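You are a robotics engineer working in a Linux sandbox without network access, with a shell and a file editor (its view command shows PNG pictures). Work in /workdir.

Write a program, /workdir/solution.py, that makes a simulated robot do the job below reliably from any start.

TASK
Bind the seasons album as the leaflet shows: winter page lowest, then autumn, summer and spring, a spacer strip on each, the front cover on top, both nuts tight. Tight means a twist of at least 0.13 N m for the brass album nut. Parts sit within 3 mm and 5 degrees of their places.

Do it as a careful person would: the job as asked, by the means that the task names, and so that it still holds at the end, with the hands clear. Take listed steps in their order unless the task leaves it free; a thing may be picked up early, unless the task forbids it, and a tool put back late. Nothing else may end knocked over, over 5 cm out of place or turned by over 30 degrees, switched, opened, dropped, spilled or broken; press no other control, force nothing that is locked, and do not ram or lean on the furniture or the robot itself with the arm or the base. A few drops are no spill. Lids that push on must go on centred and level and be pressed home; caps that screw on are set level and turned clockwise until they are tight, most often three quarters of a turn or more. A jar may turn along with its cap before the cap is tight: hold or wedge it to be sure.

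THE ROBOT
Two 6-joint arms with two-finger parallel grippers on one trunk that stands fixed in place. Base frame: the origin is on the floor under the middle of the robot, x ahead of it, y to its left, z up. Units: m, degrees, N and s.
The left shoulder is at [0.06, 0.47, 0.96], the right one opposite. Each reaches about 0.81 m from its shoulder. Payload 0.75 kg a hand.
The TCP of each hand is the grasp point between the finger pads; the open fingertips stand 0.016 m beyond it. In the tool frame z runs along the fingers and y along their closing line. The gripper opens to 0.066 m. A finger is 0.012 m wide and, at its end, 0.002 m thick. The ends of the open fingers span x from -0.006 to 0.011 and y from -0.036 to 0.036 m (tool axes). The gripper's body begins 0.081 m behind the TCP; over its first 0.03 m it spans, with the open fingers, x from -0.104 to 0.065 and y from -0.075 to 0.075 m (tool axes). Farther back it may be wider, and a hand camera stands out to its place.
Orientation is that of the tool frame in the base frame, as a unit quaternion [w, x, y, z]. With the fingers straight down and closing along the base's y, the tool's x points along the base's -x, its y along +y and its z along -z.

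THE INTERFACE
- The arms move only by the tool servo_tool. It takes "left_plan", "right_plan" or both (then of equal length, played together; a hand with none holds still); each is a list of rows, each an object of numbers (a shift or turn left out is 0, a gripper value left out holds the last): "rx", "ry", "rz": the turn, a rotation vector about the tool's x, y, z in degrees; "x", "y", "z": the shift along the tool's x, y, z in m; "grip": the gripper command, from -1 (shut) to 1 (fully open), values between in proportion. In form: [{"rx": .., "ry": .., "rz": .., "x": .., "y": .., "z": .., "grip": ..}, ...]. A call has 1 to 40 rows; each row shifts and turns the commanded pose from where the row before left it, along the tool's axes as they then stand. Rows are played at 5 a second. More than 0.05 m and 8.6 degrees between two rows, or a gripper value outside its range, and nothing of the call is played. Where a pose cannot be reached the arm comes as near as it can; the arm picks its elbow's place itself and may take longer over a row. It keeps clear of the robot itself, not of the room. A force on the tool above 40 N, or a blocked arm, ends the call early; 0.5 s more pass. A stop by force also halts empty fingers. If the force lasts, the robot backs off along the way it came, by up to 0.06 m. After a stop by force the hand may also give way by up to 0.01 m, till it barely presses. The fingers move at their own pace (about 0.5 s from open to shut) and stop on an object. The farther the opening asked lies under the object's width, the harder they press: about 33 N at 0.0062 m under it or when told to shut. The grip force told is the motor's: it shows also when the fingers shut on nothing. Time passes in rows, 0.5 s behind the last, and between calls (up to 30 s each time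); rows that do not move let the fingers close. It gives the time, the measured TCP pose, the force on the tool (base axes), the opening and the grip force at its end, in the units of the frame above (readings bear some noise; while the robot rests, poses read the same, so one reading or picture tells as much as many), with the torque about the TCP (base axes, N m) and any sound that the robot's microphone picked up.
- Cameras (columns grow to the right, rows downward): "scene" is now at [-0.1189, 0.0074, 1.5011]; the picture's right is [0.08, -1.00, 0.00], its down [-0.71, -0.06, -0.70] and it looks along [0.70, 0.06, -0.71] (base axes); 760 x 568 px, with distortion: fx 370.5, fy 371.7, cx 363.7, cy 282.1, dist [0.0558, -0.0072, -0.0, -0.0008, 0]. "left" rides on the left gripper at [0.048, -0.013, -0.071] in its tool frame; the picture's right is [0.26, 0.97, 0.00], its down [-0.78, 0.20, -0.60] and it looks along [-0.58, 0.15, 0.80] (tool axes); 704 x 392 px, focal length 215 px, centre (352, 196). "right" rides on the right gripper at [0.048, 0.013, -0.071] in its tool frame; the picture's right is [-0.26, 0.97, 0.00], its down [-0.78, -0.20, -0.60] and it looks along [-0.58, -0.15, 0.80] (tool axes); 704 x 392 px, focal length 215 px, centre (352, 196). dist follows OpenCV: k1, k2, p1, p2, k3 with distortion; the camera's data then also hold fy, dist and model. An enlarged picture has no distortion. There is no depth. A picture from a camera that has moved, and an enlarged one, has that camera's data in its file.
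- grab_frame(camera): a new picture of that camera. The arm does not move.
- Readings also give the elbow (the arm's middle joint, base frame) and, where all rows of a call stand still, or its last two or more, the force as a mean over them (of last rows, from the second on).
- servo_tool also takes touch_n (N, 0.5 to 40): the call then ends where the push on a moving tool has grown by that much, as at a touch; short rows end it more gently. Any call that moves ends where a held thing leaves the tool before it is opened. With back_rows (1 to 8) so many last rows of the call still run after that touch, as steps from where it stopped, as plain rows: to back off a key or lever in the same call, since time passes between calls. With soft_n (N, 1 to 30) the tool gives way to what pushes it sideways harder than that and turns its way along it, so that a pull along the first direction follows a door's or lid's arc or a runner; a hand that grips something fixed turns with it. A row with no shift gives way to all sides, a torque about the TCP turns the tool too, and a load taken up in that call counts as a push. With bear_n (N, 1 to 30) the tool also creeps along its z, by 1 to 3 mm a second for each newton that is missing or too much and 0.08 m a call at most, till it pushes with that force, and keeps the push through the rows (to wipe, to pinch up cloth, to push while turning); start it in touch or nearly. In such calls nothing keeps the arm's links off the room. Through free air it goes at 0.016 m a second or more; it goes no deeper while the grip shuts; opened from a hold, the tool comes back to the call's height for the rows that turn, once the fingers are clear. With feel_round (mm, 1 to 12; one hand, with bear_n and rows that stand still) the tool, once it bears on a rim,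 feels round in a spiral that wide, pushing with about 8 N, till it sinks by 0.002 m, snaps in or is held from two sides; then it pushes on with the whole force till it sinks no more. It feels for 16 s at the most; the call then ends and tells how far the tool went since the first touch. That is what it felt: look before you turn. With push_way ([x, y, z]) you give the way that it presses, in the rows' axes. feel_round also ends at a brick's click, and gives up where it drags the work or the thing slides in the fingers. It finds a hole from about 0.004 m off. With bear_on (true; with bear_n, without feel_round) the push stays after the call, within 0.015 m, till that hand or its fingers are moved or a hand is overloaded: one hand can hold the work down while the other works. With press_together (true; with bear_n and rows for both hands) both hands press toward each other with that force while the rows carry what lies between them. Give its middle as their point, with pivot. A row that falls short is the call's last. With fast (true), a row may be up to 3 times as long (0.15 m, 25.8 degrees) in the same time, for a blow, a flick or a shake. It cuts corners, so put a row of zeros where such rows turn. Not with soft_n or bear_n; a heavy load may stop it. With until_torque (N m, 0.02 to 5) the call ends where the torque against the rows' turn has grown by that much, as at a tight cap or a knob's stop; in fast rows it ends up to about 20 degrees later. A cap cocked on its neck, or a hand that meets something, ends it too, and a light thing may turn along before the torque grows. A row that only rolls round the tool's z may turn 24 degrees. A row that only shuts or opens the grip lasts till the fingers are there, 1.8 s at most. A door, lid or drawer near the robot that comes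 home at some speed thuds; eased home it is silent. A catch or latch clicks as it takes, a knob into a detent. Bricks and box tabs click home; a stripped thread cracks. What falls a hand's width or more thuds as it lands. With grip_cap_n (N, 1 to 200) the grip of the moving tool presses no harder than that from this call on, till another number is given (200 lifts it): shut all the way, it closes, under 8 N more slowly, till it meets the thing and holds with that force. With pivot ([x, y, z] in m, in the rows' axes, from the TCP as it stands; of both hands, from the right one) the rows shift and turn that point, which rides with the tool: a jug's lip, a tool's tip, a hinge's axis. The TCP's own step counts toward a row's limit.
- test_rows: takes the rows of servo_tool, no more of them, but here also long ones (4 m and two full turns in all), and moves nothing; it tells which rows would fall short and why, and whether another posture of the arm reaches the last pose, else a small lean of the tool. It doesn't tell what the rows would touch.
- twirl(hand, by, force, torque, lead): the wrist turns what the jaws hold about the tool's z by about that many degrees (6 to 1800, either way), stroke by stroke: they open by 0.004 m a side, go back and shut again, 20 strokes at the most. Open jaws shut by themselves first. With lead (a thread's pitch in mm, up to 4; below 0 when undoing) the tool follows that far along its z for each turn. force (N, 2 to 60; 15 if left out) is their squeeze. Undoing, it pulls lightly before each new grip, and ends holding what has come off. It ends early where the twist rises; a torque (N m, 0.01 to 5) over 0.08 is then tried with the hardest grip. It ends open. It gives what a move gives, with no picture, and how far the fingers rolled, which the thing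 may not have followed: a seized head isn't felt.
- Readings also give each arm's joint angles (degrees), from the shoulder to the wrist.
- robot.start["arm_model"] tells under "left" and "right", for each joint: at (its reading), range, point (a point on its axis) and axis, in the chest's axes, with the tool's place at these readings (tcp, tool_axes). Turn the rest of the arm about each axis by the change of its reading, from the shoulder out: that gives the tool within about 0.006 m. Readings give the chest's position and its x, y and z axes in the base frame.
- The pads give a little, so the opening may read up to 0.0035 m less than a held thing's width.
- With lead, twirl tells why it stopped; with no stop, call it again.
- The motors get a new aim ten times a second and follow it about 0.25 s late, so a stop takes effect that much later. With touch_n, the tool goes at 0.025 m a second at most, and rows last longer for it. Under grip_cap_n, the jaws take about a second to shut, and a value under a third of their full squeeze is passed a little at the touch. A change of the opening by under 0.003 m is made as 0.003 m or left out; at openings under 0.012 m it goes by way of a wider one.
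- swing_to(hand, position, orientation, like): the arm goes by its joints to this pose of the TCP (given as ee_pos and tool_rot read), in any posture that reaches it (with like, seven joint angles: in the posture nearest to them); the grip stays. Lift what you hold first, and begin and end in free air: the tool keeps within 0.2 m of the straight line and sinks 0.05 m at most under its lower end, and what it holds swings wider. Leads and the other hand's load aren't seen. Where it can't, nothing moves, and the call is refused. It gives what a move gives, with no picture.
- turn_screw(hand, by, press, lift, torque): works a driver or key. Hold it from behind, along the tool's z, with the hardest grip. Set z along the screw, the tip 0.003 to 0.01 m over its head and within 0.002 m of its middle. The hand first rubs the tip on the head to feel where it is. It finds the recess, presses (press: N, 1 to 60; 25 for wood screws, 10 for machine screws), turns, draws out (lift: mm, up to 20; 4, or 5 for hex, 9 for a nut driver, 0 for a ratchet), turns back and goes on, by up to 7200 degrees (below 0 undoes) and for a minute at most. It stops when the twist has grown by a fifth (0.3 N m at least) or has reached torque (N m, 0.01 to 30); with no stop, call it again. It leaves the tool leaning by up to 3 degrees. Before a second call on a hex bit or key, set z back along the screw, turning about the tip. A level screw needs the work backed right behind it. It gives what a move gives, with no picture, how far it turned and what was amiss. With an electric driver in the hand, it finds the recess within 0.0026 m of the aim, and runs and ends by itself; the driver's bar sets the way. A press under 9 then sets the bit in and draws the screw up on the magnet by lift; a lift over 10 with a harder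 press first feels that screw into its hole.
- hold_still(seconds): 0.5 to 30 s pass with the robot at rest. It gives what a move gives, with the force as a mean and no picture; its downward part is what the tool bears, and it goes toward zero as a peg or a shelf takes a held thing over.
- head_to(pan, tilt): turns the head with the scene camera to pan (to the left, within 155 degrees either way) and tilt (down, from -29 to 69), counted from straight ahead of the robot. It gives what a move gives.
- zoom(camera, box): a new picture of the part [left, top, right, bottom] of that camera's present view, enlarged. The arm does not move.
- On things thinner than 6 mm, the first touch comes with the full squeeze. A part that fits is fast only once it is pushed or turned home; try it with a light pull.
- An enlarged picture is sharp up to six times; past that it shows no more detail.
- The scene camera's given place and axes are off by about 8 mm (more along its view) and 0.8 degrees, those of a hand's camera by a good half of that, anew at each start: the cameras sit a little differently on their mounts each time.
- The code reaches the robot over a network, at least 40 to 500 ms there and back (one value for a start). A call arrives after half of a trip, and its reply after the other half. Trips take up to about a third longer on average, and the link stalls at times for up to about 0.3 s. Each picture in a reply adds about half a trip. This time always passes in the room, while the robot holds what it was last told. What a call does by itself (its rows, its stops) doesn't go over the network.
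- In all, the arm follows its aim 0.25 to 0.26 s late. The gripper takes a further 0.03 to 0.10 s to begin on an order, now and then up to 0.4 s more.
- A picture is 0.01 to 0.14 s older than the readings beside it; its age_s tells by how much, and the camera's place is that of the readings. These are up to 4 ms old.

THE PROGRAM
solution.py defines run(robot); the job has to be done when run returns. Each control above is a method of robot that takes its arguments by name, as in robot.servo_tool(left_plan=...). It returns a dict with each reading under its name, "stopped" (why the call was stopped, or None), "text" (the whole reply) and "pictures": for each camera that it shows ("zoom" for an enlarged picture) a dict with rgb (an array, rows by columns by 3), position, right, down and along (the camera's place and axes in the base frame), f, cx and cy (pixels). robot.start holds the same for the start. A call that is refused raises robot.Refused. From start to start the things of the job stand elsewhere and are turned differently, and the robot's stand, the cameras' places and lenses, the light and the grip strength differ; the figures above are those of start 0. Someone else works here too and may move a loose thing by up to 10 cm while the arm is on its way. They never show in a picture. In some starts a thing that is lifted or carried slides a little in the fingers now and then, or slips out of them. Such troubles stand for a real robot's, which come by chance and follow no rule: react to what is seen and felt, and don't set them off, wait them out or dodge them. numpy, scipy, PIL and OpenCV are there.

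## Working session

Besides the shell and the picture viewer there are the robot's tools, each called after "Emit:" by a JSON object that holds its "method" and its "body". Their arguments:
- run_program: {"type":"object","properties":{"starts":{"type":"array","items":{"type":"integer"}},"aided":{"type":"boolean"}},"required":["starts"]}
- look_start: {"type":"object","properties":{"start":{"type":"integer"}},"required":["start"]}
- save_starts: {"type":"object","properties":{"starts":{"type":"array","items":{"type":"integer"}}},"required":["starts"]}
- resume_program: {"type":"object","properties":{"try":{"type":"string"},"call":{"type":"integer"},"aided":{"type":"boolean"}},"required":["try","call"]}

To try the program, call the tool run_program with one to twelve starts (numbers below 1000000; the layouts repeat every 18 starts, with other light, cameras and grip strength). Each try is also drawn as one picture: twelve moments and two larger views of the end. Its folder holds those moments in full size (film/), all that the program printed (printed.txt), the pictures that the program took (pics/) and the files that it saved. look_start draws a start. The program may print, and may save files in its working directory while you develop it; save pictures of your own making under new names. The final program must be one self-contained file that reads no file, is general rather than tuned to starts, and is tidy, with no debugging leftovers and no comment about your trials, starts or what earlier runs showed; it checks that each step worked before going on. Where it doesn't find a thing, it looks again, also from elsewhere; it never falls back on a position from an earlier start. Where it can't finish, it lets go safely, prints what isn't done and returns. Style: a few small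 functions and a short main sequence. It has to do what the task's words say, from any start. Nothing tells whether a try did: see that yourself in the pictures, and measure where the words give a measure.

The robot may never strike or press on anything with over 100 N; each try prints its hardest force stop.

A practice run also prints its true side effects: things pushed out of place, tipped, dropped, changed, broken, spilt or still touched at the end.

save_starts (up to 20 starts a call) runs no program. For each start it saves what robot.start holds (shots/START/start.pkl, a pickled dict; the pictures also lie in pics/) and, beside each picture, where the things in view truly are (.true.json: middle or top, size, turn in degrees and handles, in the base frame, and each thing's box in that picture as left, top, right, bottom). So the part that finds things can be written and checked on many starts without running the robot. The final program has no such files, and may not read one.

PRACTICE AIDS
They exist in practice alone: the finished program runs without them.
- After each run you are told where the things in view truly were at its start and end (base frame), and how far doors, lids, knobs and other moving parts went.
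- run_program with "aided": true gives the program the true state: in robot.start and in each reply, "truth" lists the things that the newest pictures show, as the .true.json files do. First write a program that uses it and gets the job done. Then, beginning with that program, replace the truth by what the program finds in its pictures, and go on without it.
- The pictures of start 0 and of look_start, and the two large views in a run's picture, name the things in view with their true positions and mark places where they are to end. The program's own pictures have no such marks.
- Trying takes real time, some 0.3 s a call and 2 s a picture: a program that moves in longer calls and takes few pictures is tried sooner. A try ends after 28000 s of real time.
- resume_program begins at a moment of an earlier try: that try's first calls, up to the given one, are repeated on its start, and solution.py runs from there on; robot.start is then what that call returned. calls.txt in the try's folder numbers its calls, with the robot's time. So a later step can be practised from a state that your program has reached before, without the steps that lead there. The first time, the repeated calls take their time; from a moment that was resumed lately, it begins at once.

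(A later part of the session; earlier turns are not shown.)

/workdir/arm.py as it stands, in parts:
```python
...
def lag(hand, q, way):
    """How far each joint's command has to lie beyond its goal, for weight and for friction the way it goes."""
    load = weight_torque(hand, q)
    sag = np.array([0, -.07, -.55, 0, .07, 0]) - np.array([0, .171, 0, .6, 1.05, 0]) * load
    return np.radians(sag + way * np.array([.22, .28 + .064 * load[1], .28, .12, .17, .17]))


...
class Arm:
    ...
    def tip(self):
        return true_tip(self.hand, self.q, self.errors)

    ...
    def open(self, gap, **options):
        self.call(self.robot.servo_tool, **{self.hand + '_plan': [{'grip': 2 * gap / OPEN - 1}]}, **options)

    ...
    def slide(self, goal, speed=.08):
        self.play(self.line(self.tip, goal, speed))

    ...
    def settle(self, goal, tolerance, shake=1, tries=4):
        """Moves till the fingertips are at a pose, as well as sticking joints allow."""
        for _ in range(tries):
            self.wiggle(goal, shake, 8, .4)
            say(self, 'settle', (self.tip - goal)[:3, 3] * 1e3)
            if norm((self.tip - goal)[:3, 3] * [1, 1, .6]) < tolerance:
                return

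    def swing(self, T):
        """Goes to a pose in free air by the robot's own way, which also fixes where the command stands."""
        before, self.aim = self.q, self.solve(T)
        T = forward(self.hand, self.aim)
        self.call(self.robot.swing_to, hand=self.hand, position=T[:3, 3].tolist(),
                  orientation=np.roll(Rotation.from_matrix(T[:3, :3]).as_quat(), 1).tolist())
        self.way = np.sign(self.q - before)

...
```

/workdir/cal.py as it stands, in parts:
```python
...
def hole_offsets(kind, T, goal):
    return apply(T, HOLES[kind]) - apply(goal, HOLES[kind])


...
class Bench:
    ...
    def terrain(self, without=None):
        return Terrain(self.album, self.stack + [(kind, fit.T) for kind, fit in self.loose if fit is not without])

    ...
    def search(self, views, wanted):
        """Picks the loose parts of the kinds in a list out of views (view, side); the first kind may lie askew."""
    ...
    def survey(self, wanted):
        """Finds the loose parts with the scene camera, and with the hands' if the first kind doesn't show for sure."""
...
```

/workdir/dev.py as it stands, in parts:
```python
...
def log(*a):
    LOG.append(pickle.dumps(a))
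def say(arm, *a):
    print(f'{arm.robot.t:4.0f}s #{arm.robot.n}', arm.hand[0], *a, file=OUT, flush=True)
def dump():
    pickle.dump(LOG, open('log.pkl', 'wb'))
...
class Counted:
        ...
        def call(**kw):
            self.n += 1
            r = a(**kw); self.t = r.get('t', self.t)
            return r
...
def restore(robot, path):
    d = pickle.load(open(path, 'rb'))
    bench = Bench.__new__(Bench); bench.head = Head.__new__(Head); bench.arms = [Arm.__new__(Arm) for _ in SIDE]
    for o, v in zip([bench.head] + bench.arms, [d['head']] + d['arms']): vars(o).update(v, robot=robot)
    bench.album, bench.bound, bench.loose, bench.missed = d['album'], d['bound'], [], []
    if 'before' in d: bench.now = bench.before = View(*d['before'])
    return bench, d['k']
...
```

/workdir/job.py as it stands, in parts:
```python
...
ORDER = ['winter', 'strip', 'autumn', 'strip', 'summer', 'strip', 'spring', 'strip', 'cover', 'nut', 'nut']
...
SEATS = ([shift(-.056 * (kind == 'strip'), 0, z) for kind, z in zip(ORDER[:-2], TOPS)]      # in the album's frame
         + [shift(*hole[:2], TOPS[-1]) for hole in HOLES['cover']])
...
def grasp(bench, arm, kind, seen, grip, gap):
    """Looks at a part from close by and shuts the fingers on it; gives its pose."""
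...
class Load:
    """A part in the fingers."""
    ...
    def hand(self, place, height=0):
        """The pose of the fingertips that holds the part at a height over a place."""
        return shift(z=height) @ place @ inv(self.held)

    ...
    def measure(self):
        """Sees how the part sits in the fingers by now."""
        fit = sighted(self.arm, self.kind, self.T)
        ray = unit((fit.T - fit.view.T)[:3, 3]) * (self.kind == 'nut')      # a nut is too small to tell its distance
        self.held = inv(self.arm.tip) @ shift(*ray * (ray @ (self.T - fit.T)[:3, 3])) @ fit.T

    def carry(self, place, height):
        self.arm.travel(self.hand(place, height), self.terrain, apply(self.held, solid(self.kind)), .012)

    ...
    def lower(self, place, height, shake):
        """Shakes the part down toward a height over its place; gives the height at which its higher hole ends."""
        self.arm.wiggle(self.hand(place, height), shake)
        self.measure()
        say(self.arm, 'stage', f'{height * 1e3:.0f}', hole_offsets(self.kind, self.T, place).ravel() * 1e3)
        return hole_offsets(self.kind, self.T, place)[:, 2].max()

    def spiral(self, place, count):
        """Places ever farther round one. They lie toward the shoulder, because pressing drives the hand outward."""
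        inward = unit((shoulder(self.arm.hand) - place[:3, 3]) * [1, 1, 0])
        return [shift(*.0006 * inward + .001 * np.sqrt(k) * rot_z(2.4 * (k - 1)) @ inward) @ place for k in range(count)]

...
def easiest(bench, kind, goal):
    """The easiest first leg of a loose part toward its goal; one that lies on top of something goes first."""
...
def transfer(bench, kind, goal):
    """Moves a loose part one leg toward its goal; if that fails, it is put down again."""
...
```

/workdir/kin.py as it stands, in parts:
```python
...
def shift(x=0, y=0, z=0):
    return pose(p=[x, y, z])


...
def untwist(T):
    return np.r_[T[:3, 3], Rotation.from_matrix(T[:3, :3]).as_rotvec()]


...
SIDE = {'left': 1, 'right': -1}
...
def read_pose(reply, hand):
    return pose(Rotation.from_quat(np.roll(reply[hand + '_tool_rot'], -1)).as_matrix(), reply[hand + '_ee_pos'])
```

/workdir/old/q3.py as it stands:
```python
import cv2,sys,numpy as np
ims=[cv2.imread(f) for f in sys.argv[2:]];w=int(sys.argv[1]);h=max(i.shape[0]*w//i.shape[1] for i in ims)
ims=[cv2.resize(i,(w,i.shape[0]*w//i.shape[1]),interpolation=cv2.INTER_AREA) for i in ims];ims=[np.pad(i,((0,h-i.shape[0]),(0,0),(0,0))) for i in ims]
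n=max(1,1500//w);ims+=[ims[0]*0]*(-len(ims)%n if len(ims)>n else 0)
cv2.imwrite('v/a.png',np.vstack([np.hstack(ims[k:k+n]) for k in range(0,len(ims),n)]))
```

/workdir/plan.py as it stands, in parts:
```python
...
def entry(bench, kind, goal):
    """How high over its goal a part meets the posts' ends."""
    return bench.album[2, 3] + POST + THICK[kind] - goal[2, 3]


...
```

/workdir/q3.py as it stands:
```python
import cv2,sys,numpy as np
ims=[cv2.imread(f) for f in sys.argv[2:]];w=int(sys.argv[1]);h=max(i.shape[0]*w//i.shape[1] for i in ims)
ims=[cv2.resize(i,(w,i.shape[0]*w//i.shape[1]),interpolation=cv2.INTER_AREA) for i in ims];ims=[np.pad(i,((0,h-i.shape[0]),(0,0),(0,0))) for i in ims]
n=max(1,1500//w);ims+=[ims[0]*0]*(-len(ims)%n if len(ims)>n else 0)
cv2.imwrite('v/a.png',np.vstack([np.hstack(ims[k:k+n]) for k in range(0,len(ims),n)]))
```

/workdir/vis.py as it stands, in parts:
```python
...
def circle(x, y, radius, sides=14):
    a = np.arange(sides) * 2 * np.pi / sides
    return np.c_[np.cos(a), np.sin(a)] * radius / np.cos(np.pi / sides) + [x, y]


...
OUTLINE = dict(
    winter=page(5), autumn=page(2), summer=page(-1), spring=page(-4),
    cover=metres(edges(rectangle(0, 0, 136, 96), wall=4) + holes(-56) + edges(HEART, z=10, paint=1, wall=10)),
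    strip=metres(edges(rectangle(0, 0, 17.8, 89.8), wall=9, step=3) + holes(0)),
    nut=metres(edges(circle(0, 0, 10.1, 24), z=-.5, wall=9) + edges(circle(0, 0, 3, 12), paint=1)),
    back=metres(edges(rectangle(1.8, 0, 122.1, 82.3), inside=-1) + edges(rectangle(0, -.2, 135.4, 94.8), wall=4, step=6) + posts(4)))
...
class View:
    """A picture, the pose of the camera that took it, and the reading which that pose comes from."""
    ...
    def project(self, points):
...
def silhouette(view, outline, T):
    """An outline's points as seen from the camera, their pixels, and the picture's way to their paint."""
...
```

```bash
cd /workdir && ls runs/032_start149/pics | grep png | sed -n '120,135p' | tr '\n' ' '; cat > l1.py <<'E'
import pickle,sys
from job import *
np.set_printoptions(precision=2,suppress=True,linewidth=200)
def load(d): return [pickle.loads(x) for x in pickle.load(open(f'runs/{d}/log.pkl','rb'))]
def draw(pic,C,kind,Ts,half=60,k=4):
    v=View(pic,C);im=np.ascontiguousarray(pic['rgb'][...,::-1]);c=v.project(Ts[-1][:3,3]).astype(int)
    im=np.pad(im,((half,half),(half,half),(0,0)));c=np.clip(c,0,[pic['rgb'].shape[1]-1,pic['rgb'].shape[0]-1])
    im=cv2.resize(im[c[1]:c[1]+2*half,c[0]:c[0]+2*half],None,fx=k,fy=k,interpolation=cv2.INTER_CUBIC)
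    for T,col in zip(Ts,[(0,0,255),(0,255,0)]):
        for p in silhouette(v,OUTLINE[kind],T)[1]: cv2.circle(im,tuple(((p-c+half+.5)*k).astype(int).tolist()),1,col,-1)
    return im
if __name__=='__main__':
    L=load(sys.argv[1]);kind=sys.argv[2];S=[e for e in L if e[0]=='sight' and e[1]==kind]
    sel=eval('S['+sys.argv[3]+']');half=int(sys.argv[4]);k=int(sys.argv[5])
    ims=[draw(e[2],e[3],kind,[e[6],e[7]],half,k) for e in sel]
    for e in sel: print(e[8], e[7][:3,3]*1e3, untwist(inv(e[4])@e[7])*[1e3,1e3,1e3,57.3,57.3,57.3])
    cv2.imwrite('v/a.png',np.hstack(ims))
E
python3 l1.py 032_start149 nut -3: 80 3
```

```text
243_right.png 254_right.png 260_zoom.png 261_zoom.png 262_zoom.png 266_left.png 273_left.png 279_left.png 282_left.png 284_left.png 287_left.png 289_left.png 291_left.png 296_zoom.png 297_zoom.png 298_zoom.png 0.6819357265361141 [358.57  89.42 757.98] [ -2.33  -2.99  41.67 166.01  69.51   0.02]
0.517011689974965 [468.53 208.38 839.83] [  1.91   0.04 -10.89 165.92  68.85   0.71]
0.5539434302729077 [470.53 207.19 824.14] [  1.59  -0.03 -10.87 165.97  68.86  -1.38]
```

View /workdir/v/a.png

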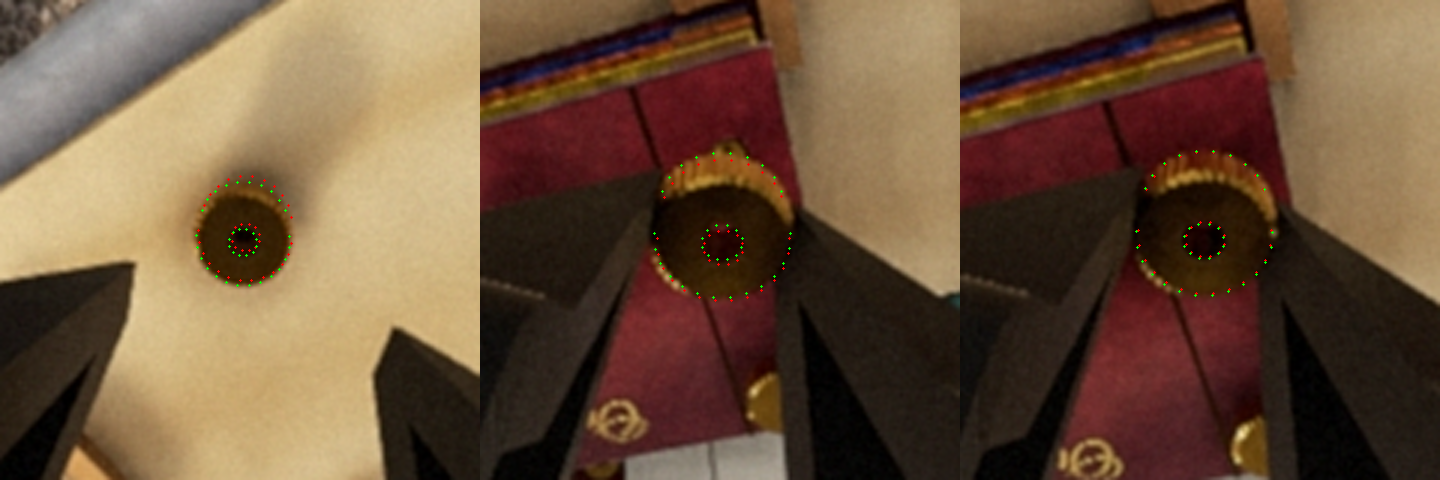

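```bash
cd /workdir && for d in runs/025_* runs/026_* runs/032_*; do echo -n "${d:5}: "; grep -A1 'sight nut' $d/say.txt | grep stage | sed 's/.*\([lr]\) stage/\1/' | tr '\n' ' '; echo; done; python3 q3.py 750 runs/032_start149/pics/587_zoom.png runs/032_start149/pics/564_zoom.png
```

```text
025_start0: l -1 [ 3.04 -0.78  3.8 ] l -1 [ 3.36 -1.63  3.68] l -1 [ 2.9  -1.09  3.63] l -1 [ 0.06 -1.27 -0.68] l -1 [ 1.09 -0.12  0.47] 
025_start10: r -1 [2.76 1.28 5.12] r -1 [1.15 1.76 0.5 ] r -1 [0.73 2.42 3.38] r -1 [0.71 1.21 0.23] 
025_start12: l -1 [ 0.71  0.77 -0.48] r -1 [ 0.23  0.08 -0.27] 
025_start13: l -1 [ 0.57 -0.29  0.1 ] l -1 [ 3.03 -2.98  4.03] l -1 [ 1.1  -0.94  0.11] 
025_start3: r -1 [2.47 3.34 4.55] r -1 [-0.43  2.39  1.63] r -1 [2.99 2.2  4.49] r -1 [0.27 1.02 0.3 ] 
025_start4: r -1 [0.27 1.05 0.07] r -1 [ 0.54  0.8  -0.57] 
025_start5: l -1 [ 1.38  0.23 -1.6 ] l -1 [ 0.91 -0.19 -1.23] 
025_start6: r -1 [-0.38  0.37 -0.96] r -1 [-0.31  1.27  0.02] 
026_start0: 
026_start1: 
026_start11: 
026_start14: 
026_start15: 
026_start16: r -1 [0.3  2.25 3.7 ] r -1 [1.45 1.8  0.92] r -1 [1.05 0.47 0.53] 
026_start17: 
026_start2: r -1 [ 1.41  0.85 -0.58] r -1 [1.07 1.52 2.  ] 
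026_start5: 
026_start7: 
026_start8: r -1 [ 0.23  0.82 -0.39] l -1 [ 0.86 -0.05 -2.25] 
026_start9: l -1 [ 0.92 -0.06  0.25] l -1 [ 0.73 -0.33 -0.24] 
032_start101: r -1 [ 0.68  0.85 -0.33] r -1 [0.12 1.66 1.13] 
032_start107: l -1 [1.14 0.23 0.16] l -1 [ 1.11 -0.54 -0.28] 
032_start109: r -1 [ 0.74  0.6  -0.05] r -1 [1.15 2.89 3.96] r -1 [ 1.11  1.19 -0.26] 
032_start110: r -1 [1.23 0.42 1.86] r -1 [0.65 1.46 1.51] 
032_start115: 
032_start116: r -1 [2.04 1.37 2.87] r -1 [1.76 0.64 2.69] r -1 [0.76 2.55 4.19] r -1 [ 0.54 -0.58 -0.36] r -1 [ 0.43  0.06 -0.27] 
032_start122: l -1 [0.61 0.4  0.08] l -1 [ 1.31 -0.13 -0.26] 
032_start124: r -1 [ 0.69  0.77 -0.48] r -1 [1.16 0.84 0.55] 
032_start138: l -1 [ 0.03  0.34 -0.56] r -1 [1.32 0.46 3.75] r -1 [0.5  2.43 3.98] r -1 [0.53 1.18 1.34] 
032_start149: l -1 [ 1.06 -0.9   2.09] l -1 [0.89 0.05 0.2 ] l -1 [ 1.49 -2.24  1.98] 
032_start153: l -1 [-0.1   0.39  1.01] l -1 [ 1.26 -0.45 -0.45] 
032_start159: r -1 [0.65 2.28 2.52] r -1 [0.61 1.07 2.53] r -1 [1.32 1.11 2.81] r -1 [-0.39  1.29  2.6 ] r -1 [0.1  2.5  3.19] r -1 [2.12 2.12 2.4 ] r -1 [-1.01  1.64  2.67] r -1 [0.6  0.72 3.21] r -1 [1.48 0.09 0.5 ] r -1 [-0.86  1.79  3.12] r -1 [0.01 0.74 3.08] r -1 [2.47 0.22 2.8 ] r -1 [-0.12  1.93  3.04] r -1 [2.32 1.72 2.79] r -1 [0.47 0.8  2.76] r -1 [1.3  2.36 3.22] r -1 [-0.63  1.59  1.14] [ WARN:0@0.011] global loadsave.cpp:275 findDecoder imread_('runs/032_start149/pics/587_zoom.png'): can't open/read file: check file path/integrity
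[ WARN:0@0.011] global loadsave.cpp:275 findDecoder imread_('runs/032_start149/pics/564_zoom.png'): can't open/read file: check file path/integrity
Traceback (most recent call last):
  File "/workdir/q3.py", line 2, in <module>
    ims=[cv2.imread(f) for f in sys.argv[2:]];w=int(sys.argv[1]);h=max(i.shape[0]*w//i.shape[1] for i in ims)
                                                                   ~~~^^^^^^^^^^^^^^^^^^^^^^^^^^^^^^^^^^^^^^^
  File "/workdir/q3.py", line 2, in <genexpr>
    ims=[cv2.imread(f) for f in sys.argv[2:]];w=int(sys.argv[1]);h=max(i.shape[0]*w//i.shape[1] for i in ims)
                                                                       ^^^^^^^
AttributeError: 'NoneType' object has no attribute 'shape'
```

View /workdir/v/a.png

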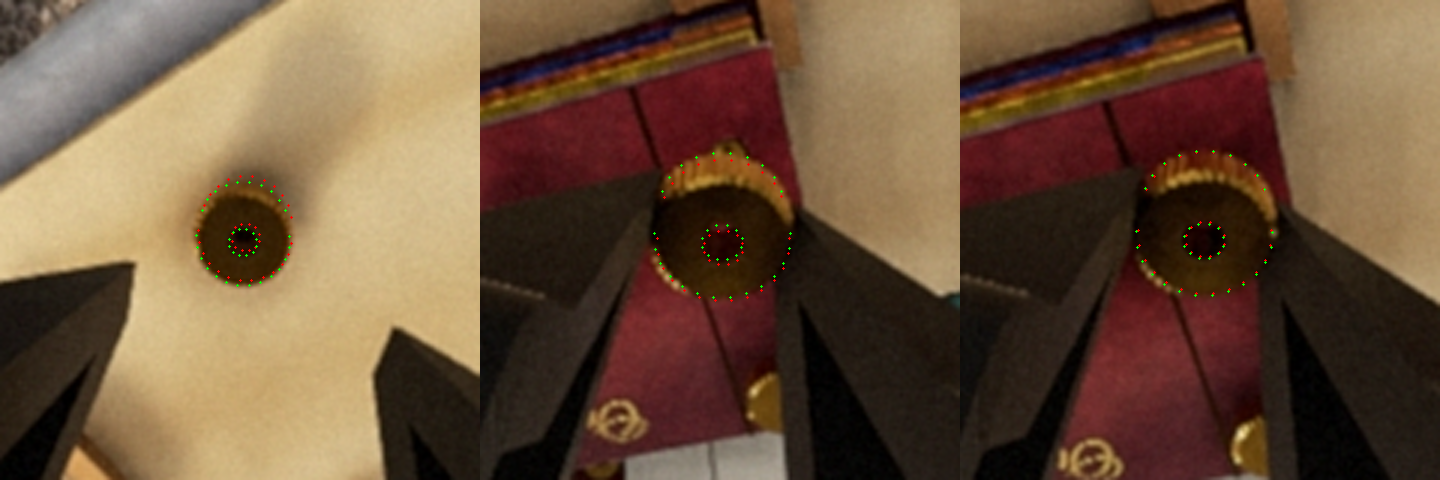

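```bash
cd /workdir && grep -l feel_round runs/*/solution.py old/*.py *.py 2>/dev/null | tr '\n' ' '; echo; ls runs/032_start149/pics | grep png | tail -3; sed -n '27,46p;143,150p;187,240p' runs/032_start115/say.txt | grep -v 'stage\|sight strip 0.5\|sight strip 0.6' | cut -c1-150; grep -B12 -m1 TROUBLE runs/032_start101/say.txt | cut -c1-150;  grep -A12 -m1 TROUBLE runs/032_start101/say.txt | cut -c1-150
```

```text
994_zoom.png
995_zoom.png
999_left.png
 129s #89 r plan strip 0.042 0.80 False [451.27 -84.9  755.78] tilt 0 yaw 90 180 lean 10 az -90
 141s #92 r sight strip 0.75 1.00 [ 0.17  0.22 -0.14  0.46  0.01 -0.03]
 141s #92 r located [ 0.11  0.23 -0.01  0.02 -0.   -0.01] 755.7771865174543
 145s #94 r settle [-1.03  0.14 -1.  ]
 149s #96 r settle [-0.15  0.31 -0.51]
 150s #97 r gap 0.0168 31.7
 156s #100 r put [ 0.   -0.46 -0.07  0.04 -0.32 -0.18]
 166s #105 l follow winter 0.55 [-0.83  0.19 -0.83  0.13] False
 166s #105 l seated strip 0.15 False [ 1.87 -2.93 -0.01 -0.01 -0.02 -1.79]
 166s #107 l plan strip 0.042 0.75 True [311.28  20.68 755.78] tilt 0 yaw 180 -90 lean 10 az 90
 178s #110 l sight strip 0.72 1.00 [-16.18  -4.78   1.07   0.21   0.09   2.23]
 178s #110 l located [-16.37  -4.47   0.07   0.01  -0.     2.24] 755.8513404605724
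 182s #112 l settle [-0.45  0.33 -1.03]
 186s #114 l settle [-1.69 -0.16 -0.3 ]
 188s #115 l settle [-0.3  -0.34 -0.18]
 189s #116 l gap 0.0 23.7
 199s #120 l TROUBLE the fingers missed the strip
 199s #121 l follow winter 0.54 [-0.8   0.18 -0.8   0.12] False
 199s #121 l seated strip 0.15 False [ 1.87 -2.84 -0.    0.02 -0.02 -1.79]
 489s #258 l plan strip 0.042 0.75 True [312.85  20.47 755.78] tilt 0 yaw 180 -90 lean 0 az 90
 500s #261 l located [-0.19  0.5  -0.    0.02  0.01 -0.21] 755.7776896176471
 504s #263 l settle [-0.73  2.17 -3.39]
 506s #264 l settle [-0.39  0.04 -0.7 ]
 510s #266 l settle [-0.32 -1.29 -0.12]
 512s #267 l settle [-0.04  0.43 -0.28]
 514s #268 l gap 0.0168 32.2
 608s #320 r plan strip 0.042 0.81 False [ 451.17 -250.31  755.79] tilt 0 yaw -90 -0 lean 0 az 90
 620s #323 r sight strip 0.78 1.00 [ 0.07 -0.34  0.48 -1.04  0.18  0.05]
 620s #323 r located [ 0.06 -0.24  0.03 -0.03  0.    0.07] 755.8148842967612
 624s #325 r settle [-0.79  0.13  0.58]
 627s #327 r settle [-0.13 -0.3  -0.81]
 628s #328 r gap 0.0168 31.8
 635s #331 r put [-0.63  1.54 -0.17  0.19 -0.21  0.24]
 645s #336 l follow summer 0.57 [-0.11 -0.7  -0.11 -0.43] False
 645s #336 l seated strip 0.30 False [ 1.73 -2.17 -0.01 -0.01  0.   -0.23]
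 645s #338 l plan strip 0.042 0.75 True [310.79  22.1  755.78] tilt 0 yaw -180 -90 lean 0 az 90
 655s #341 l located [-0.24  0.72 -0.24  1.18  2.42 -0.41] 755.5385861988138
 659s #343 l settle [ 1.53 -0.2   1.27]
 663s #345 l settle [-0.14 -0.63  1.15]
 664s #346 l gap 0.0168 31.5
 670s #348 l sight strip 0.71 0.58 [ 0.31  0.22  0.4  -0.83 -1.45 -0.05]
 674s #350 l settle [ 0.18  1.03 -1.87]
 676s #351 l settle [-1.29  1.5  -1.65]
 678s #352 l settle [ 0.87 -1.34  1.04]
 681s #354 l sight strip 0.77 0.58 [ 0.07 -0.01  0.22 -0.16 -0.2  -0.12]
 688s #358 l sight strip 0.47 0.58 [-0.22 -0.11 -0.62  0.7  -0.9  -0.28]
 700s #365 l follow summer 0.42 [-0.47 -0.15 -0.47 -0.14] False
 700s #365 l seated strip 0.50 True [-0.12 -1.13 -0.01 -0.06 -0.03  0.18]
 700s #367 r plan spring 0.058 0.78 True [ 339.41 -120.33  757.82] tilt 0 yaw -90 -90 lean 20 az 105
 710s #370 r sight spring 0.80 0.73 [-0.32  0.39 -0.17 -0.17 -0.03 -0.09]
 710s #370 r located [-0.17  0.2  -0.01 -0.02 -0.   -0.06] 757.816785508669
 714s #372 r settle [-1.18 -1.29 -1.1 ]
 717s #374 r settle [ 0.23  0.62 -0.13]
 718s #375 r gap 0.0296 31.7
 723s #377 r sight spring 0.68 0.61 [-0.4  -0.07 -0.43 -0.02 -0.12 -0.16]
 726s #379 r settle [-1.89 -0.99 -2.57]
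 729s #380 r settle [-0.6   0.21 -1.68]
 731s #381 r settle [ 0.47 -0.76  1.  ]
 734s #383 r sight spring 0.67 0.61 [-0.01 -0.05  0.05 -0.06  0.03  0.01]
 737s #385 r sight spring 0.65 0.61 [ 0.    0.04  0.01  0.09  0.04 -0.02]
 741s #387 r sight spring 0.64 0.61 [-0.03  0.01  0.29  0.65  0.47 -0.01]
 744s #389 r sight spring 0.64 0.61 [ 0.01 -0.01  0.02 -0.03  0.1   0.03]
 754s #394 l follow summer 0.39 [8.02 1.36 8.02 1.58] True
 754s #394 l seated spring 0.60 True [ 0.37 -1.6  -0.03 -0.31  0.1  -0.13]
 754s #396 l TROUBLE no hand can bring the strip to the posts
 754s #397 l follow spring 0.60 [-1.46 -0.44 -1.46 -0.29] False
 754s #397 l seated strip 0.33 False [ 1.57 -3.29 -0.02 -0.01  0.   -0.15]
 754s #399 l TROUBLE no hand can bring the strip to the posts
 808s #436 r sight spring 0.57 0.60 [-0.   -0.03  0.04  0.04 -0.01 -0.01]
 808s #436 r stage 5 [-0.27  0.83  4.95 -0.27  0.9   5.13]
 812s #438 r sight spring 0.59 0.60 [ 0.02  0.01  0.03 -0.03  0.1   0.01]
 812s #438 r stage -3 [ 0.6   0.23 -0.29  0.6   0.46 -0.47]
 821s #443 l follow summer 0.39 [10.52  0.3  10.53  0.89] True
 821s #443 l seated spring 0.63 True [-0.76 -1.36 -0.09 -0.26  0.04 -0.35]
 821s #445 r plan strip 0.042 0.65 False [ 555.15 -349.84  756.29] tilt 0 yaw -90 -0 lean 0 az 90
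 829s #448 r sight strip 0.83 1.00 [-6.33 -1.24 -0.31 -0.56  0.05 -0.49]
 829s #448 r located [-6.31 -1.29 -0.   -0.74 -2.06 -0.49] 756.2802249688535
 833s #450 r settle [ 0.59  0.05 -0.64]
 836s #452 r settle [-0.87  0.03  0.18]
 838s #453 r gap 0.0 16.7
 846s #457 l TROUBLE the fingers missed the strip
 846s #457 l TROUBLE the fingers missed the strip
 846s #458 l follow spring 0.63 [-1.    0.59 -1.    0.97] False
 846s #458 l seated strip 0.36 False [-0.46 -1.44 -0.01 -0.01  0.   -0.3 ]
 846s #460 r plan strip 0.042 0.80 False [ 540.26 -279.72  756.27] tilt 0 yaw -95 -0 lean 0 az 90
 854s #463 r sight strip 0.78 1.00 [ 0.35  0.62  0.02 -0.43  0.19  0.05]
 854s #463 r located [ 0.25  0.5  -0.11 -0.01  0.    0.06] 756.159989517795
 858s #465 r settle [-0.29  0.59 -0.37]
 862s #467 r settle [-0.23  0.47 -0.39]
 863s #468 r gap 0.017 23.9
 867s #470 r sight strip 0.58 0.62 [-0.71 -0.06 -0.05 -0.6  -0.39 -0.  ]
 869s #471 r put [ 0.78  2.09  0.58  0.28 -0.16 -0.07]
 878s #476 l follow spring 0.63 [-0.99  0.58 -0.99  0.97] False
 878s #476 l seated strip 0.35 False [-0.46 -1.46 -0.01 -0.01 -0.   -0.27]
```

```bash
cd /workdir && cat exp.py | head -50; ls runs/032_start159/state* runs/032_start149/state{9,10}* runs/032_start115/state* | tr '\n' ' '; grep -A3 -B8 'missed the nut' runs/032_start107/say.txt | cut -c1-150; python3 l1.py 032_start159 nut 1:40:5 60 2 | head -0; python3 - <<'E'
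import cv2
im=cv2.imread('v/a.png');w=im.shape[1]//2;import numpy as np
cv2.imwrite('v/a.png',im[:, :1440])
E
```

```text
def xstroke(arm, poses, limit):
    shut_on(arm, 'nut', grip_cap_n=NUT_GRIP)
    start, stop = arm.tip, ''
    try:
        arm.play(arm.leg(poses), learn=0, until_torque=limit)
    except Trouble as t:
        stop = str(t)[25:]
        say(arm, 'TEXT', arm.reply['text'][:400].replace('\n', ' '))
    axis = arm.tip[:3, 2]
    reading = axis @ arm.reply[arm.hand + '_ft_torque'] / axis[2]
    turned = -np.degrees(heading(arm.tip @ inv(start)))
    n = min(len(poses), max(2, int(round(turned / 5)) + 1))
    say(arm, 'stroke', 5 * len(poses) - 5, limit, f'turned {turned:.0f} {reading:.2f}', (arm.tip - poses[n - 1])[:3, 3] * 1e3, truth(arm)[-1:], stop[:60])
    arm.open(GAP['nut'] - .006)
    arm.play(arm.leg(poses[:n][::-1]))
    say(arm, 'back', (arm.tip - poses[0])[:3, 3] * 1e3, f'{np.degrees(heading(arm.tip @ inv(poses[0]))):.1f}')
    return turned


def run(robot):
    robot = Counted(robot)
    bench = Bench(robot)
    try:
        calibrate(bench, ORDER)
        save(bench, 0)
        seat = SEATS[9]
        bind(bench, ['nut', 'nut'] + ORDER[:9], shift(z=THREAD) @ seat)
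        save(bench, 1)
        goal = bench.album @ seat
        arm, poses = plan_stroke(bench, goal, bench.terrain())
        say(arm, 'plan stroke', 5 * len(poses) - 5, f'lean {np.degrees(np.arccos(-poses[0][2, 2])):.0f}')
        poses = [shift(z=z) @ T for z, T in zip(np.linspace(.001, 0, len(poses)), poses)]
        arm.open(GAP['nut'])
        arm.travel(shift(z=.03) @ poses[0], bench.terrain())
        arm.settle(shift(z=.02) @ poses[0], .0015, tries=3)
        arm.slide(poses[0])
        total = 0
        for _ in range(40):
            if total > 2010: break
            total += xstroke(arm, poses[:max(3, int((2040 - total) / 5) + 1)], .14)
        save(bench, 2)
        for limit in [.14] * 8 + [.1, .18, .1, .18, .22, .14]:
            total += xstroke(arm, poses[:7], limit)
            say(arm, 'total', total)
        withdraw(bench, arm)
    except Trouble as trouble:
        print(f"Not finished, as {trouble}.")
    finally:
        dump()
runs/032_start115/state0_52.pkl runs/032_start115/state1_87.pkl runs/032_start115/state2_219.pkl runs/032_start115/state3_256.pkl runs/032_start115/state4_289.pkl runs/032_start115/state5_318.pkl runs/032_start115/state6_365.pkl runs/032_start115/state7_394.pkl runs/032_start149/state10_542.pkl runs/032_start149/state9_421.pkl runs/032_start159/state0_52.pkl runs/032_start159/state10_673.pkl runs/032_start159/state11_840.pkl runs/032_start159/state1_115.pkl runs/032_start159/state2_172.pkl runs/032_start159/state3_217.pkl runs/032_start159/state4_266.pkl runs/032_start159/state5_304.pkl runs/032_start159/state6_355.pkl runs/032_start159/state7_388.pkl runs/032_start159/state8_434.pkl runs/032_start159/state9_470.pkl 1638s #741 l back [ 3.92 -4.47  5.44]
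1639s #742 l gap 0.0206 23.9
1648s #743 l stroke 223 0.1 turned 170 5.65 [3.23 0.14 3.14]  
1656s #745 l back [ 4.92 -4.33  5.8 ]
1658s #746 l gap 0.0206 25.9
1661s #747 l stroke 54 0.1 turned 49 5.79 [ 1.84 -0.88  4.15]  
1666s #749 l back [ 5.42 -4.07  6.26]
1668s #750 l gap 0.0 0.1
1668s #750 l TROUBLE the fingers missed the nut
1676s #755 l follow cover 0.52 [ 1.39 -0.77  1.39 -0.78] False
1676s #755 l seated nut 0.44 True [ 0.85  1.63  0.   -0.01 -0.   -0.  ]
1676s #755 l plan stroke 170 lean 0Exception ignored on flushing sys.stdout:
BrokenPipeError: [Errno 32] Broken pipe
```

```bash
cd /workdir && python3 - <<'E'
import glob,re,numpy as np
np.set_printoptions(precision=1,suppress=True,linewidth=200)
for d in sorted(glob.glob('runs/032_*')):
    seg=[]
    for l in open(d+'/say.txt'):
        if 'plan stroke' in l: seg.append([l.split('#')[1].strip(),[]])
        m=re.search(r'back \[(.*?)\]',l)
        if m and 'follow' not in l: seg[-1][1].append(list(map(float,m[1].split())))
    for h,s in seg:
        s=np.array(s)
        if len(s): print(d[5:],h,len(s),'xy',np.linalg.norm(s[:,:2],axis=1)[[0,len(s)//2,-1]],np.linalg.norm(s[:,:2],axis=1).max().round(1),'z',s[:,2].min(),s[:,2].max())
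E
grep -A60 'plan stroke' runs/032_start107/say.txt | sed -n '62,125p' | grep -v gap | cut -c1-110 | head -34
```

```text
032_start101 555 l plan stroke 50 lean 41 52 xy [1.3 0.1 0.8] 2.6 z -4.56 1.36
032_start101 796 l plan stroke 90 lean 35 31 xy [0.9 2.6 1.7] 3.5 z -3.89 1.45
032_start107 550 l plan stroke 150 lean 14 22 xy [0.9 1.3 1.2] 2.5 z -3.33 -0.1
032_start107 692 l plan stroke 170 lean 0 13 xy [1.1 2.2 6.8] 6.8 z 0.02 6.26
032_start107 755 l plan stroke 170 lean 0 8 xy [1.1 0.2 0.3] 1.5 z -1.74 1.46
032_start109 476 l plan stroke 100 lean 28 32 xy [1.4 4.2 1. ] 4.2 z -4.29 0.56
032_start109 642 l plan stroke 140 lean 14 22 xy [1.3 0.5 1.2] 2.7 z -3.37 1.71
032_start110 462 l plan stroke 140 lean 14 26 xy [2.7 0.8 1.1] 3.0 z -3.36 0.25
032_start110 601 l plan stroke 170 lean 0 22 xy [1.3 4.5 1.1] 4.7 z -3.46 1.25
032_start116 476 l plan stroke 130 lean 20 24 xy [2.5 0.8 1.1] 2.5 z -3.6 0.63
032_start116 607 l plan stroke 170 lean 10 23 xy [1.8 5.9 1.1] 7.9 z -3.57 0.18
032_start122 478 l plan stroke 120 lean 28 26 xy [0.7 3.  0.3] 4.0 z -3.5 2.01
032_start122 635 l plan stroke 170 lean 10 22 xy [2.7 0.2 2.4] 2.7 z -3.44 -0.03
032_start124 505 l plan stroke 110 lean 28 21 xy [1.3 1.  0.8] 2.5 z -1.48 0.97
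032_start124 600 l plan stroke 110 lean 28 6 xy [1.9 1.9 1.2] 1.9 z -4.7 -1.46
032_start124 661 l plan stroke 150 lean 14 22 xy [1.6 0.9 1.3] 1.9 z -3.92 0.77
032_start138 529 l plan stroke 120 lean 20 25 xy [2.3 3.6 2. ] 3.6 z -4.3 1.53
032_start138 675 l plan stroke 170 lean 10 20 xy [2.3 3.8 2.2] 6.8 z -4.66 0.2
032_start149 449 l plan stroke 170 lean 10 21 xy [1.8 1.1 3. ] 3.0 z -3.08 0.94
032_start153 495 l plan stroke 170 lean 10 25 xy [2.7 0.7 1.7] 2.9 z -3.83 0.76
032_start153 655 l plan stroke 170 lean 0 21 xy [0.9 1.9 0.4] 2.6 z -1.88 1.27
032_start159 540 l plan stroke 100 lean 28 31 xy [0.6 1.3 1.3] 2.5 z -2.95 1.25
032_start159 733 l plan stroke 140 lean 14 24 xy [1.1 1.  2.7] 3.1 z -3.16 1.54
--
1429s #692 l plan stroke 170 lean 0
1438s #695 l settle [ 1.66  1.23 -0.47]
1440s #696 l settle [-0.85  0.29 -1.47]
1452s #699 l stroke 2088 0.1 turned 170 0.47 [ 0.05 -0.26 -0.71]  
1460s #701 l back [ 0.   -1.07  0.31]
1471s #703 l stroke 1918 0.1 turned 169 0.94 [ 0.4   0.31 -0.14]  
1478s #705 l back [ 0.46 -0.58  1.02]
1488s #707 l stroke 1749 0.1 turned 170 1.41 [1.2  0.49 1.47]  
1495s #709 l back [ 1.03 -1.51  0.56]
1507s #711 l stroke 1579 0.1 turned 169 1.88 [ 1.67  1.13 -0.26]  
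1514s #713 l back [ 1.1  -1.56  0.71]
1521s #715 l stroke 1410 0.1 turned 169 2.35 [ 0.57  0.36 -0.23]  
1528s #717 l back [ 0.58 -0.95  0.98]
1539s #719 l stroke 1240 0.1 turned 169 2.83 [1.47 0.64 0.44]  
1546s #721 l back [ 0.64 -0.89  0.02]
1557s #723 l stroke 1071 0.1 turned 169 3.30 [ 1.59  0.41 -0.34]  
1564s #725 l back [ 1.27 -1.83  1.68]
1576s #727 l stroke 901 0.1 turned 169 3.77 [ 1.5  -0.22  0.78]  
1582s #729 l back [ 2.72 -2.59  2.04]
1593s #731 l stroke 732 0.1 turned 170 4.24 [ 1.74 -0.79  1.45]  
1600s #733 l back [ 3.15 -2.11  3.98]
1612s #735 l stroke 563 0.1 turned 170 4.71 [ 1.14 -1.45  3.28]  
1619s #737 l back [ 3.98 -2.77  3.95]
1631s #739 l stroke 393 0.1 turned 169 5.18 [ 1.69 -0.97  3.14]  
1638s #741 l back [ 3.92 -4.47  5.44]
1648s #743 l stroke 223 0.1 turned 170 5.65 [3.23 0.14 3.14]  
1656s #745 l back [ 4.92 -4.33  5.8 ]
1661s #747 l stroke 54 0.1 turned 49 5.79 [ 1.84 -0.88  4.15]  
1666s #749 l back [ 5.42 -4.07  6.26]
1668s #750 l TROUBLE the fingers missed the nut
1676s #755 l follow cover 0.52 [ 1.39 -0.77  1.39 -0.78] False
1676s #755 l seated nut 0.44 True [ 0.85  1.63  0.   -0.01 -0.   -0.  ]
1676s #755 l plan stroke 170 lean 0
```

```bash
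cd /workdir && python3 - <<'E'
from l1 import *
L=load('032_start107');P=[e for e in L if e[0]=='play']
# last plays
idx=[i for i,e in enumerate(P) if len(e[2])>20 and abs(e[2][0][5]-e[2][-1][5])>2.5]
for i in idx[:28:2]+idx[-6:]:
    e=P[i];print(i,e[1],len(e[2]),'miss',np.degrees(e[2][-1]-e[4]),'extra',np.degrees(e[7]),'q',np.degrees(e[4]).round())
for s in ('107','116','138','110','101'):
    P=[e for e in load('032_start'+s) if e[0]=='play' and e[6]==1]
    for h in SIDE: print(s,h,np.degrees(np.mean([e[7] for e in P if e[1]==h],0)),np.degrees(np.std([e[7] for e in P if e[1]==h],0)))
E
```

```text
292 left 24 miss [-0.02  0.29 -0.82 -0.06  0.85  0.13] extra [ 0.06 -0.1   0.22 -0.1  -0.33 -0.01] q [-29.  53.  50. -12.  76.  82.]
294 left 24 miss [-0.01 -0.17  0.22 -0.15 -0.06  0.41] extra [ 0.05 -0.09  0.16 -0.13 -0.31 -0.07] q [-29.  54.  49. -12.  77.  82.]
296 left 24 miss [-0.17 -0.24  0.28  0.17  0.04  0.39] extra [ 0.04 -0.05  0.04 -0.14 -0.16 -0.13] q [-29.  54.  49. -12.  77.  82.]
298 left 24 miss [-0.1  -0.04 -0.1   0.18  0.21  0.27] extra [ 0.02 -0.16  0.2  -0.14 -0.3  -0.16] q [-29.  54.  50. -12.  77.  82.]
300 left 24 miss [-0.03 -0.12  0.03  0.08  0.23  0.36] extra [ 0.02 -0.2   0.21 -0.16 -0.24 -0.18] q [-29.  54.  50. -12.  77.  82.]
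302 left 24 miss [-0.05 -0.02 -0.26  0.08  0.44  0.55] extra [ 0.   -0.31  0.36 -0.13 -0.3  -0.25] q [-29.  54.  50. -12.  77.  82.]
304 left 24 miss [ 0.03 -0.36  0.48 -0.1   0.02  0.86] extra [-0.   -0.32  0.32 -0.11 -0.2  -0.23] q [-29.  54.  49. -12.  77.  82.]
306 left 24 miss [-0.07 -0.44  0.67  0.11 -0.25  0.4 ] extra [ 0.02 -0.45  0.51 -0.17 -0.26 -0.21] q [-29.  54.  49. -12.  78.  82.]
308 left 24 miss [-0.1  -0.16  0.06  0.27  0.13  0.35] extra [ 0.03 -0.57  0.57 -0.15 -0.33 -0.27] q [-29.  54.  50. -12.  77.  82.]
310 left 24 miss [ 0.06 -0.21  0.29  0.17  0.03  0.47] extra [-0.01 -0.57  0.57 -0.11 -0.47 -0.32] q [-29.  54.  49. -12.  77.  82.]
312 left 24 miss [-0.12 -0.21  0.12  0.23  0.28  0.49] extra [-0.   -0.57  0.57 -0.14 -0.44 -0.32] q [-29.  54.  50. -12.  77.  82.]
314 left 24 miss [ 0.08 -0.25  0.38  0.06  0.05  0.61] extra [-0.06 -0.57  0.57 -0.1  -0.46 -0.4 ] q [-29.  54.  49. -12.  77.  82.]
316 left 24 miss [ 0.04 -0.69  1.09  0.05 -0.46  0.81] extra [-0.1  -0.57  0.57 -0.06 -0.5  -0.46] q [-29.  54.  49. -12.  78.  82.]
318 left 23 miss [ 0.11 -0.27  0.15 -0.08  0.54  0.76] extra [-0.14 -0.57  0.57  0.01 -0.56 -0.57] q [-29.  53.  52. -12.  74.  77.]
383 left 26 miss [ 0.01 -0.16  0.98  0.12 -0.88  0.21] extra [ 0.1  -0.48  0.57  0.03 -0.57 -0.11] q [-38.  44.  67.   2.  71.  80.]
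384 left 26 miss [ 0.   -0.3   1.37 -0.05 -0.56 -0.04] extra [ 0.1  -0.48  0.57  0.03 -0.57 -0.11] q [-37.  44.  67.   2.  71. -89.]
385 left 26 miss [ 0.   -0.35  1.31 -0.07 -1.2   0.61] extra [ 0.11 -0.57  0.57  0.02 -0.57 -0.12] q [-38.  44.  67.   2.  72.  80.]
386 left 26 miss [ 0.05 -0.18  1.44  0.22 -0.5  -0.09] extra [ 0.11 -0.57  0.57  0.02 -0.57 -0.12] q [-37.  44.  67.   2.  71. -89.]
387 left 26 miss [-0.19 -0.46  1.51 -0.09 -1.28  0.17] extra [ 0.12 -0.57  0.57  0.08 -0.57 -0.15] q [-37.  44.  67.   2.  72.  80.]
388 left 26 miss [ 0.03 -0.35  1.84  0.07 -0.78  0.19] extra [ 0.12 -0.57  0.57  0.08 -0.57 -0.15] q [-37.  44.  66.   2.  71. -89.]
107 left [ 0.05 -0.02  0.04 -0.09  0.01  0.08] [0.08 0.1  0.13 0.09 0.15 0.11]
107 right [ 0.01  0.02  0.1   0.01 -0.1   0.12] [0.03 0.03 0.08 0.1  0.12 0.09]
116 left [ 0.02 -0.   -0.   -0.07  0.02  0.08] [0.07 0.09 0.19 0.11 0.17 0.11]
116 right [ 0.   -0.04 -0.01  0.   -0.02  0.09] [0.07 0.07 0.15 0.11 0.11 0.11]
138 left [ 0.04 -0.04  0.08 -0.06 -0.05  0.04] [0.07 0.1  0.2  0.08 0.17 0.09]
138 right [-0.05 -0.14  0.15  0.25 -0.04 -0.1 ] [0.1  0.18 0.13 0.24 0.12 0.18]
110 left [ 0.01 -0.08  0.1  -0.04 -0.03  0.03] [0.07 0.08 0.17 0.11 0.15 0.14]
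110 right [ 0.05 -0.02  0.02 -0.02 -0.01  0.05] [0.07 0.08 0.19 0.15 0.17 0.14]
101 left [-0.    0.02  0.08  0.03 -0.07  0.08] [0.08 0.14 0.19 0.15 0.1  0.13]
101 right [ 0.01  0.05 -0.12 -0.04  0.1   0.03] [0.06 0.08 0.22 0.14 0.14 0.13]
```

```bash
cd /workdir && cat > exp2.py <<'E'
AIDED = True
def nut_truth(arm):
    t = arm.robot.grab_frame(camera=arm.hand).get('truth')
    t = t['things'] if isinstance(t, dict) else t
    return [(x['name'][6:], x['centre'], x.get('tilt')) for x in (t or []) if ('nut' in x['name'] and x['centre'][2] > .79) or 'back' in x['name']]


def run(robot):
    import glob
    robot = Counted(robot)
    bench, k = restore(robot, PATH)
    try:
        goal = bench.album @ shift(z=.006) @ SEATS[k]
        bench.survey(ORDER[k:])
        seen, arm, grip, gap, place, last = easiest(bench, 'nut', goal)
        if not last:
            transfer(bench, 'nut', goal)
            bench.survey(ORDER[k:])
            seen, arm, grip, gap, place, last = easiest(bench, 'nut', goal)
        load = Load(bench, arm, 'nut', grasp(bench, arm, 'nut', seen, grip, gap), bench.terrain(seen))
        goal, top = place, entry(bench, 'nut', place)
        load.carry(goal, top + .014)
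        load.measure()
        say(arm, 'top', top, goal[:3, 3], 'lean', np.degrees(np.arccos(-arm.tip[2, 2])))
        off = lambda: hole_offsets('nut', load.T, goal).ravel() * 1e3
        for place in load.spiral(goal, 4):
            arm.slide(load.hand(place, top + .006))
            arm.settle(load.hand(place, top + .005), .001, tries=3)
            say(arm, 'OWN above', off(), nut_truth(arm))
            load.lower(place, top - .005, 1)
            say(arm, 'OWN down', off(), nut_truth(arm))
        for d in (0, 0), (2, 0), (-2, 0), (0, 2), (0, -2), (2, 2), (-2, -2), (0, 0):
            place = shift(*np.array(d) / 1e3) @ goal
            arm.slide(shift(z=.012) @ arm.tip)
            arm.swing(load.hand(place, top + .014))
            arm.extra = np.zeros(6)
            load.measure()
            arm.slide(load.hand(place, top + .004))
            arm.settle(load.hand(place, top + .003), .001, tries=3)
            say(arm, 'FEEL above', d, off(), nut_truth(arm))
            down = read_pose(arm.reply, arm.hand)[2, :3] * -1
            try:
                arm.call(robot.servo_tool, **{arm.hand + '_plan': [{}] * 3}, bear_n=6, feel_round=4, push_way=down.tolist())
            except Trouble as t:
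                say(arm, 'T', t)
            say(arm, 'TEXT', arm.reply['text'][:420].replace('\n', ' '))
            load.measure()
            say(arm, 'FEEL down', off(), nut_truth(arm))
            arm.aim = arm.q + lag(arm.hand, arm.q, 0)
    except Trouble as trouble:
        print(f"Not finished, as {trouble}.")
    finally:
        dump()
E
echo "PATH='/workdir/runs/032_start159/state9_470.pkl'" > path.py; ./mk.sh kin.py dev.py vis.py arm.py cal.py plan.py job.py path.py exp2.py
```

```text
1320 solution.py
```

Emit:
{"method": "resume_program", "body": {"try": "032_start159", "call": 470, "aided": true}}

```text
start 159: the program ran to its end; ended at 1193 s after 124 calls; force stops 0; side effects: album front is still touched; album nut1 is still touched; picture: runs/033_start159/film.png
truly, at the start (base frame, m): winter page middle [0.394, 0.335, 0.763], turned -90.0 degrees; spacer strip middle [0.506, -0.135, 0.753], turned -90.0 degrees; autumn page middle [0.506, 0.17, 0.763], turned -90.0 degrees; spacer strip middle [0.506, -0.19, 0.753], turned -90.0 degrees; summer page middle [0.506, 0.335, 0.763], turned -90.0 degrees; spacer strip middle [0.506, -0.245, 0.753], turned -90.0 degrees; spring page middle [0.394, -0.17, 0.763], turned -90.0 degrees; spacer strip middle [0.506, -0.3, 0.753], turned -90.0 degrees; album front cover middle [0.38, 0.139, 0.763], turned -1.0 degrees; brass album nut middle [0.404, -0.29, 0.754], turned -90.0 degrees; brass album nut middle [0.404, -0.35, 0.754], turned -90.0 degrees; album board middle [0.446, 0.0, 0.748], turned -90.0 degrees; album back cover middle [0.506, 0.0, 0.782], turned -90.0 degrees; album leaflet middle [0.674, 0.06, 0.876], turned -90.0 degrees
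truly, at the end (base frame, m): winter page middle [0.506, 0.001, 0.759], turned -90.0 degrees; spacer strip middle [0.507, 0.057, 0.772], turned 90.0 degrees; autumn page middle [0.506, 0.001, 0.771], turned -90.0 degrees; spacer strip middle [0.507, 0.057, 0.76], turned 90.0 degrees; summer page middle [0.507, 0.001, 0.782], turned -90.0 degrees; spacer strip middle [0.507, 0.056, 0.784], turned 90.0 degrees; spring page middle [0.507, 0.0, 0.795], turned -90.0 degrees; spacer strip middle [0.507, 0.056, 0.796], turned 90.0 degrees; album front cover middle [0.507, 0.001, 0.808], turned -90.0 degrees; brass album nut middle [0.404, -0.29, 0.754], turned -90.0 degrees; brass album nut middle [0.54, 0.052, 0.82], turned -164.0 degrees; album back cover middle [0.507, 0.0, 0.782], turned -90.0 degrees; album board middle [0.446, 0.0, 0.748], turned -90.0 degrees; album leaflet middle [0.674, 0.06, 0.876], turned -90.0 degrees; craft mat middle [0.67, 0.02, 0.741], turned -90.0 degrees; card offcut middle [0.7, -0.165, 0.741], turned -168.0 degrees
```

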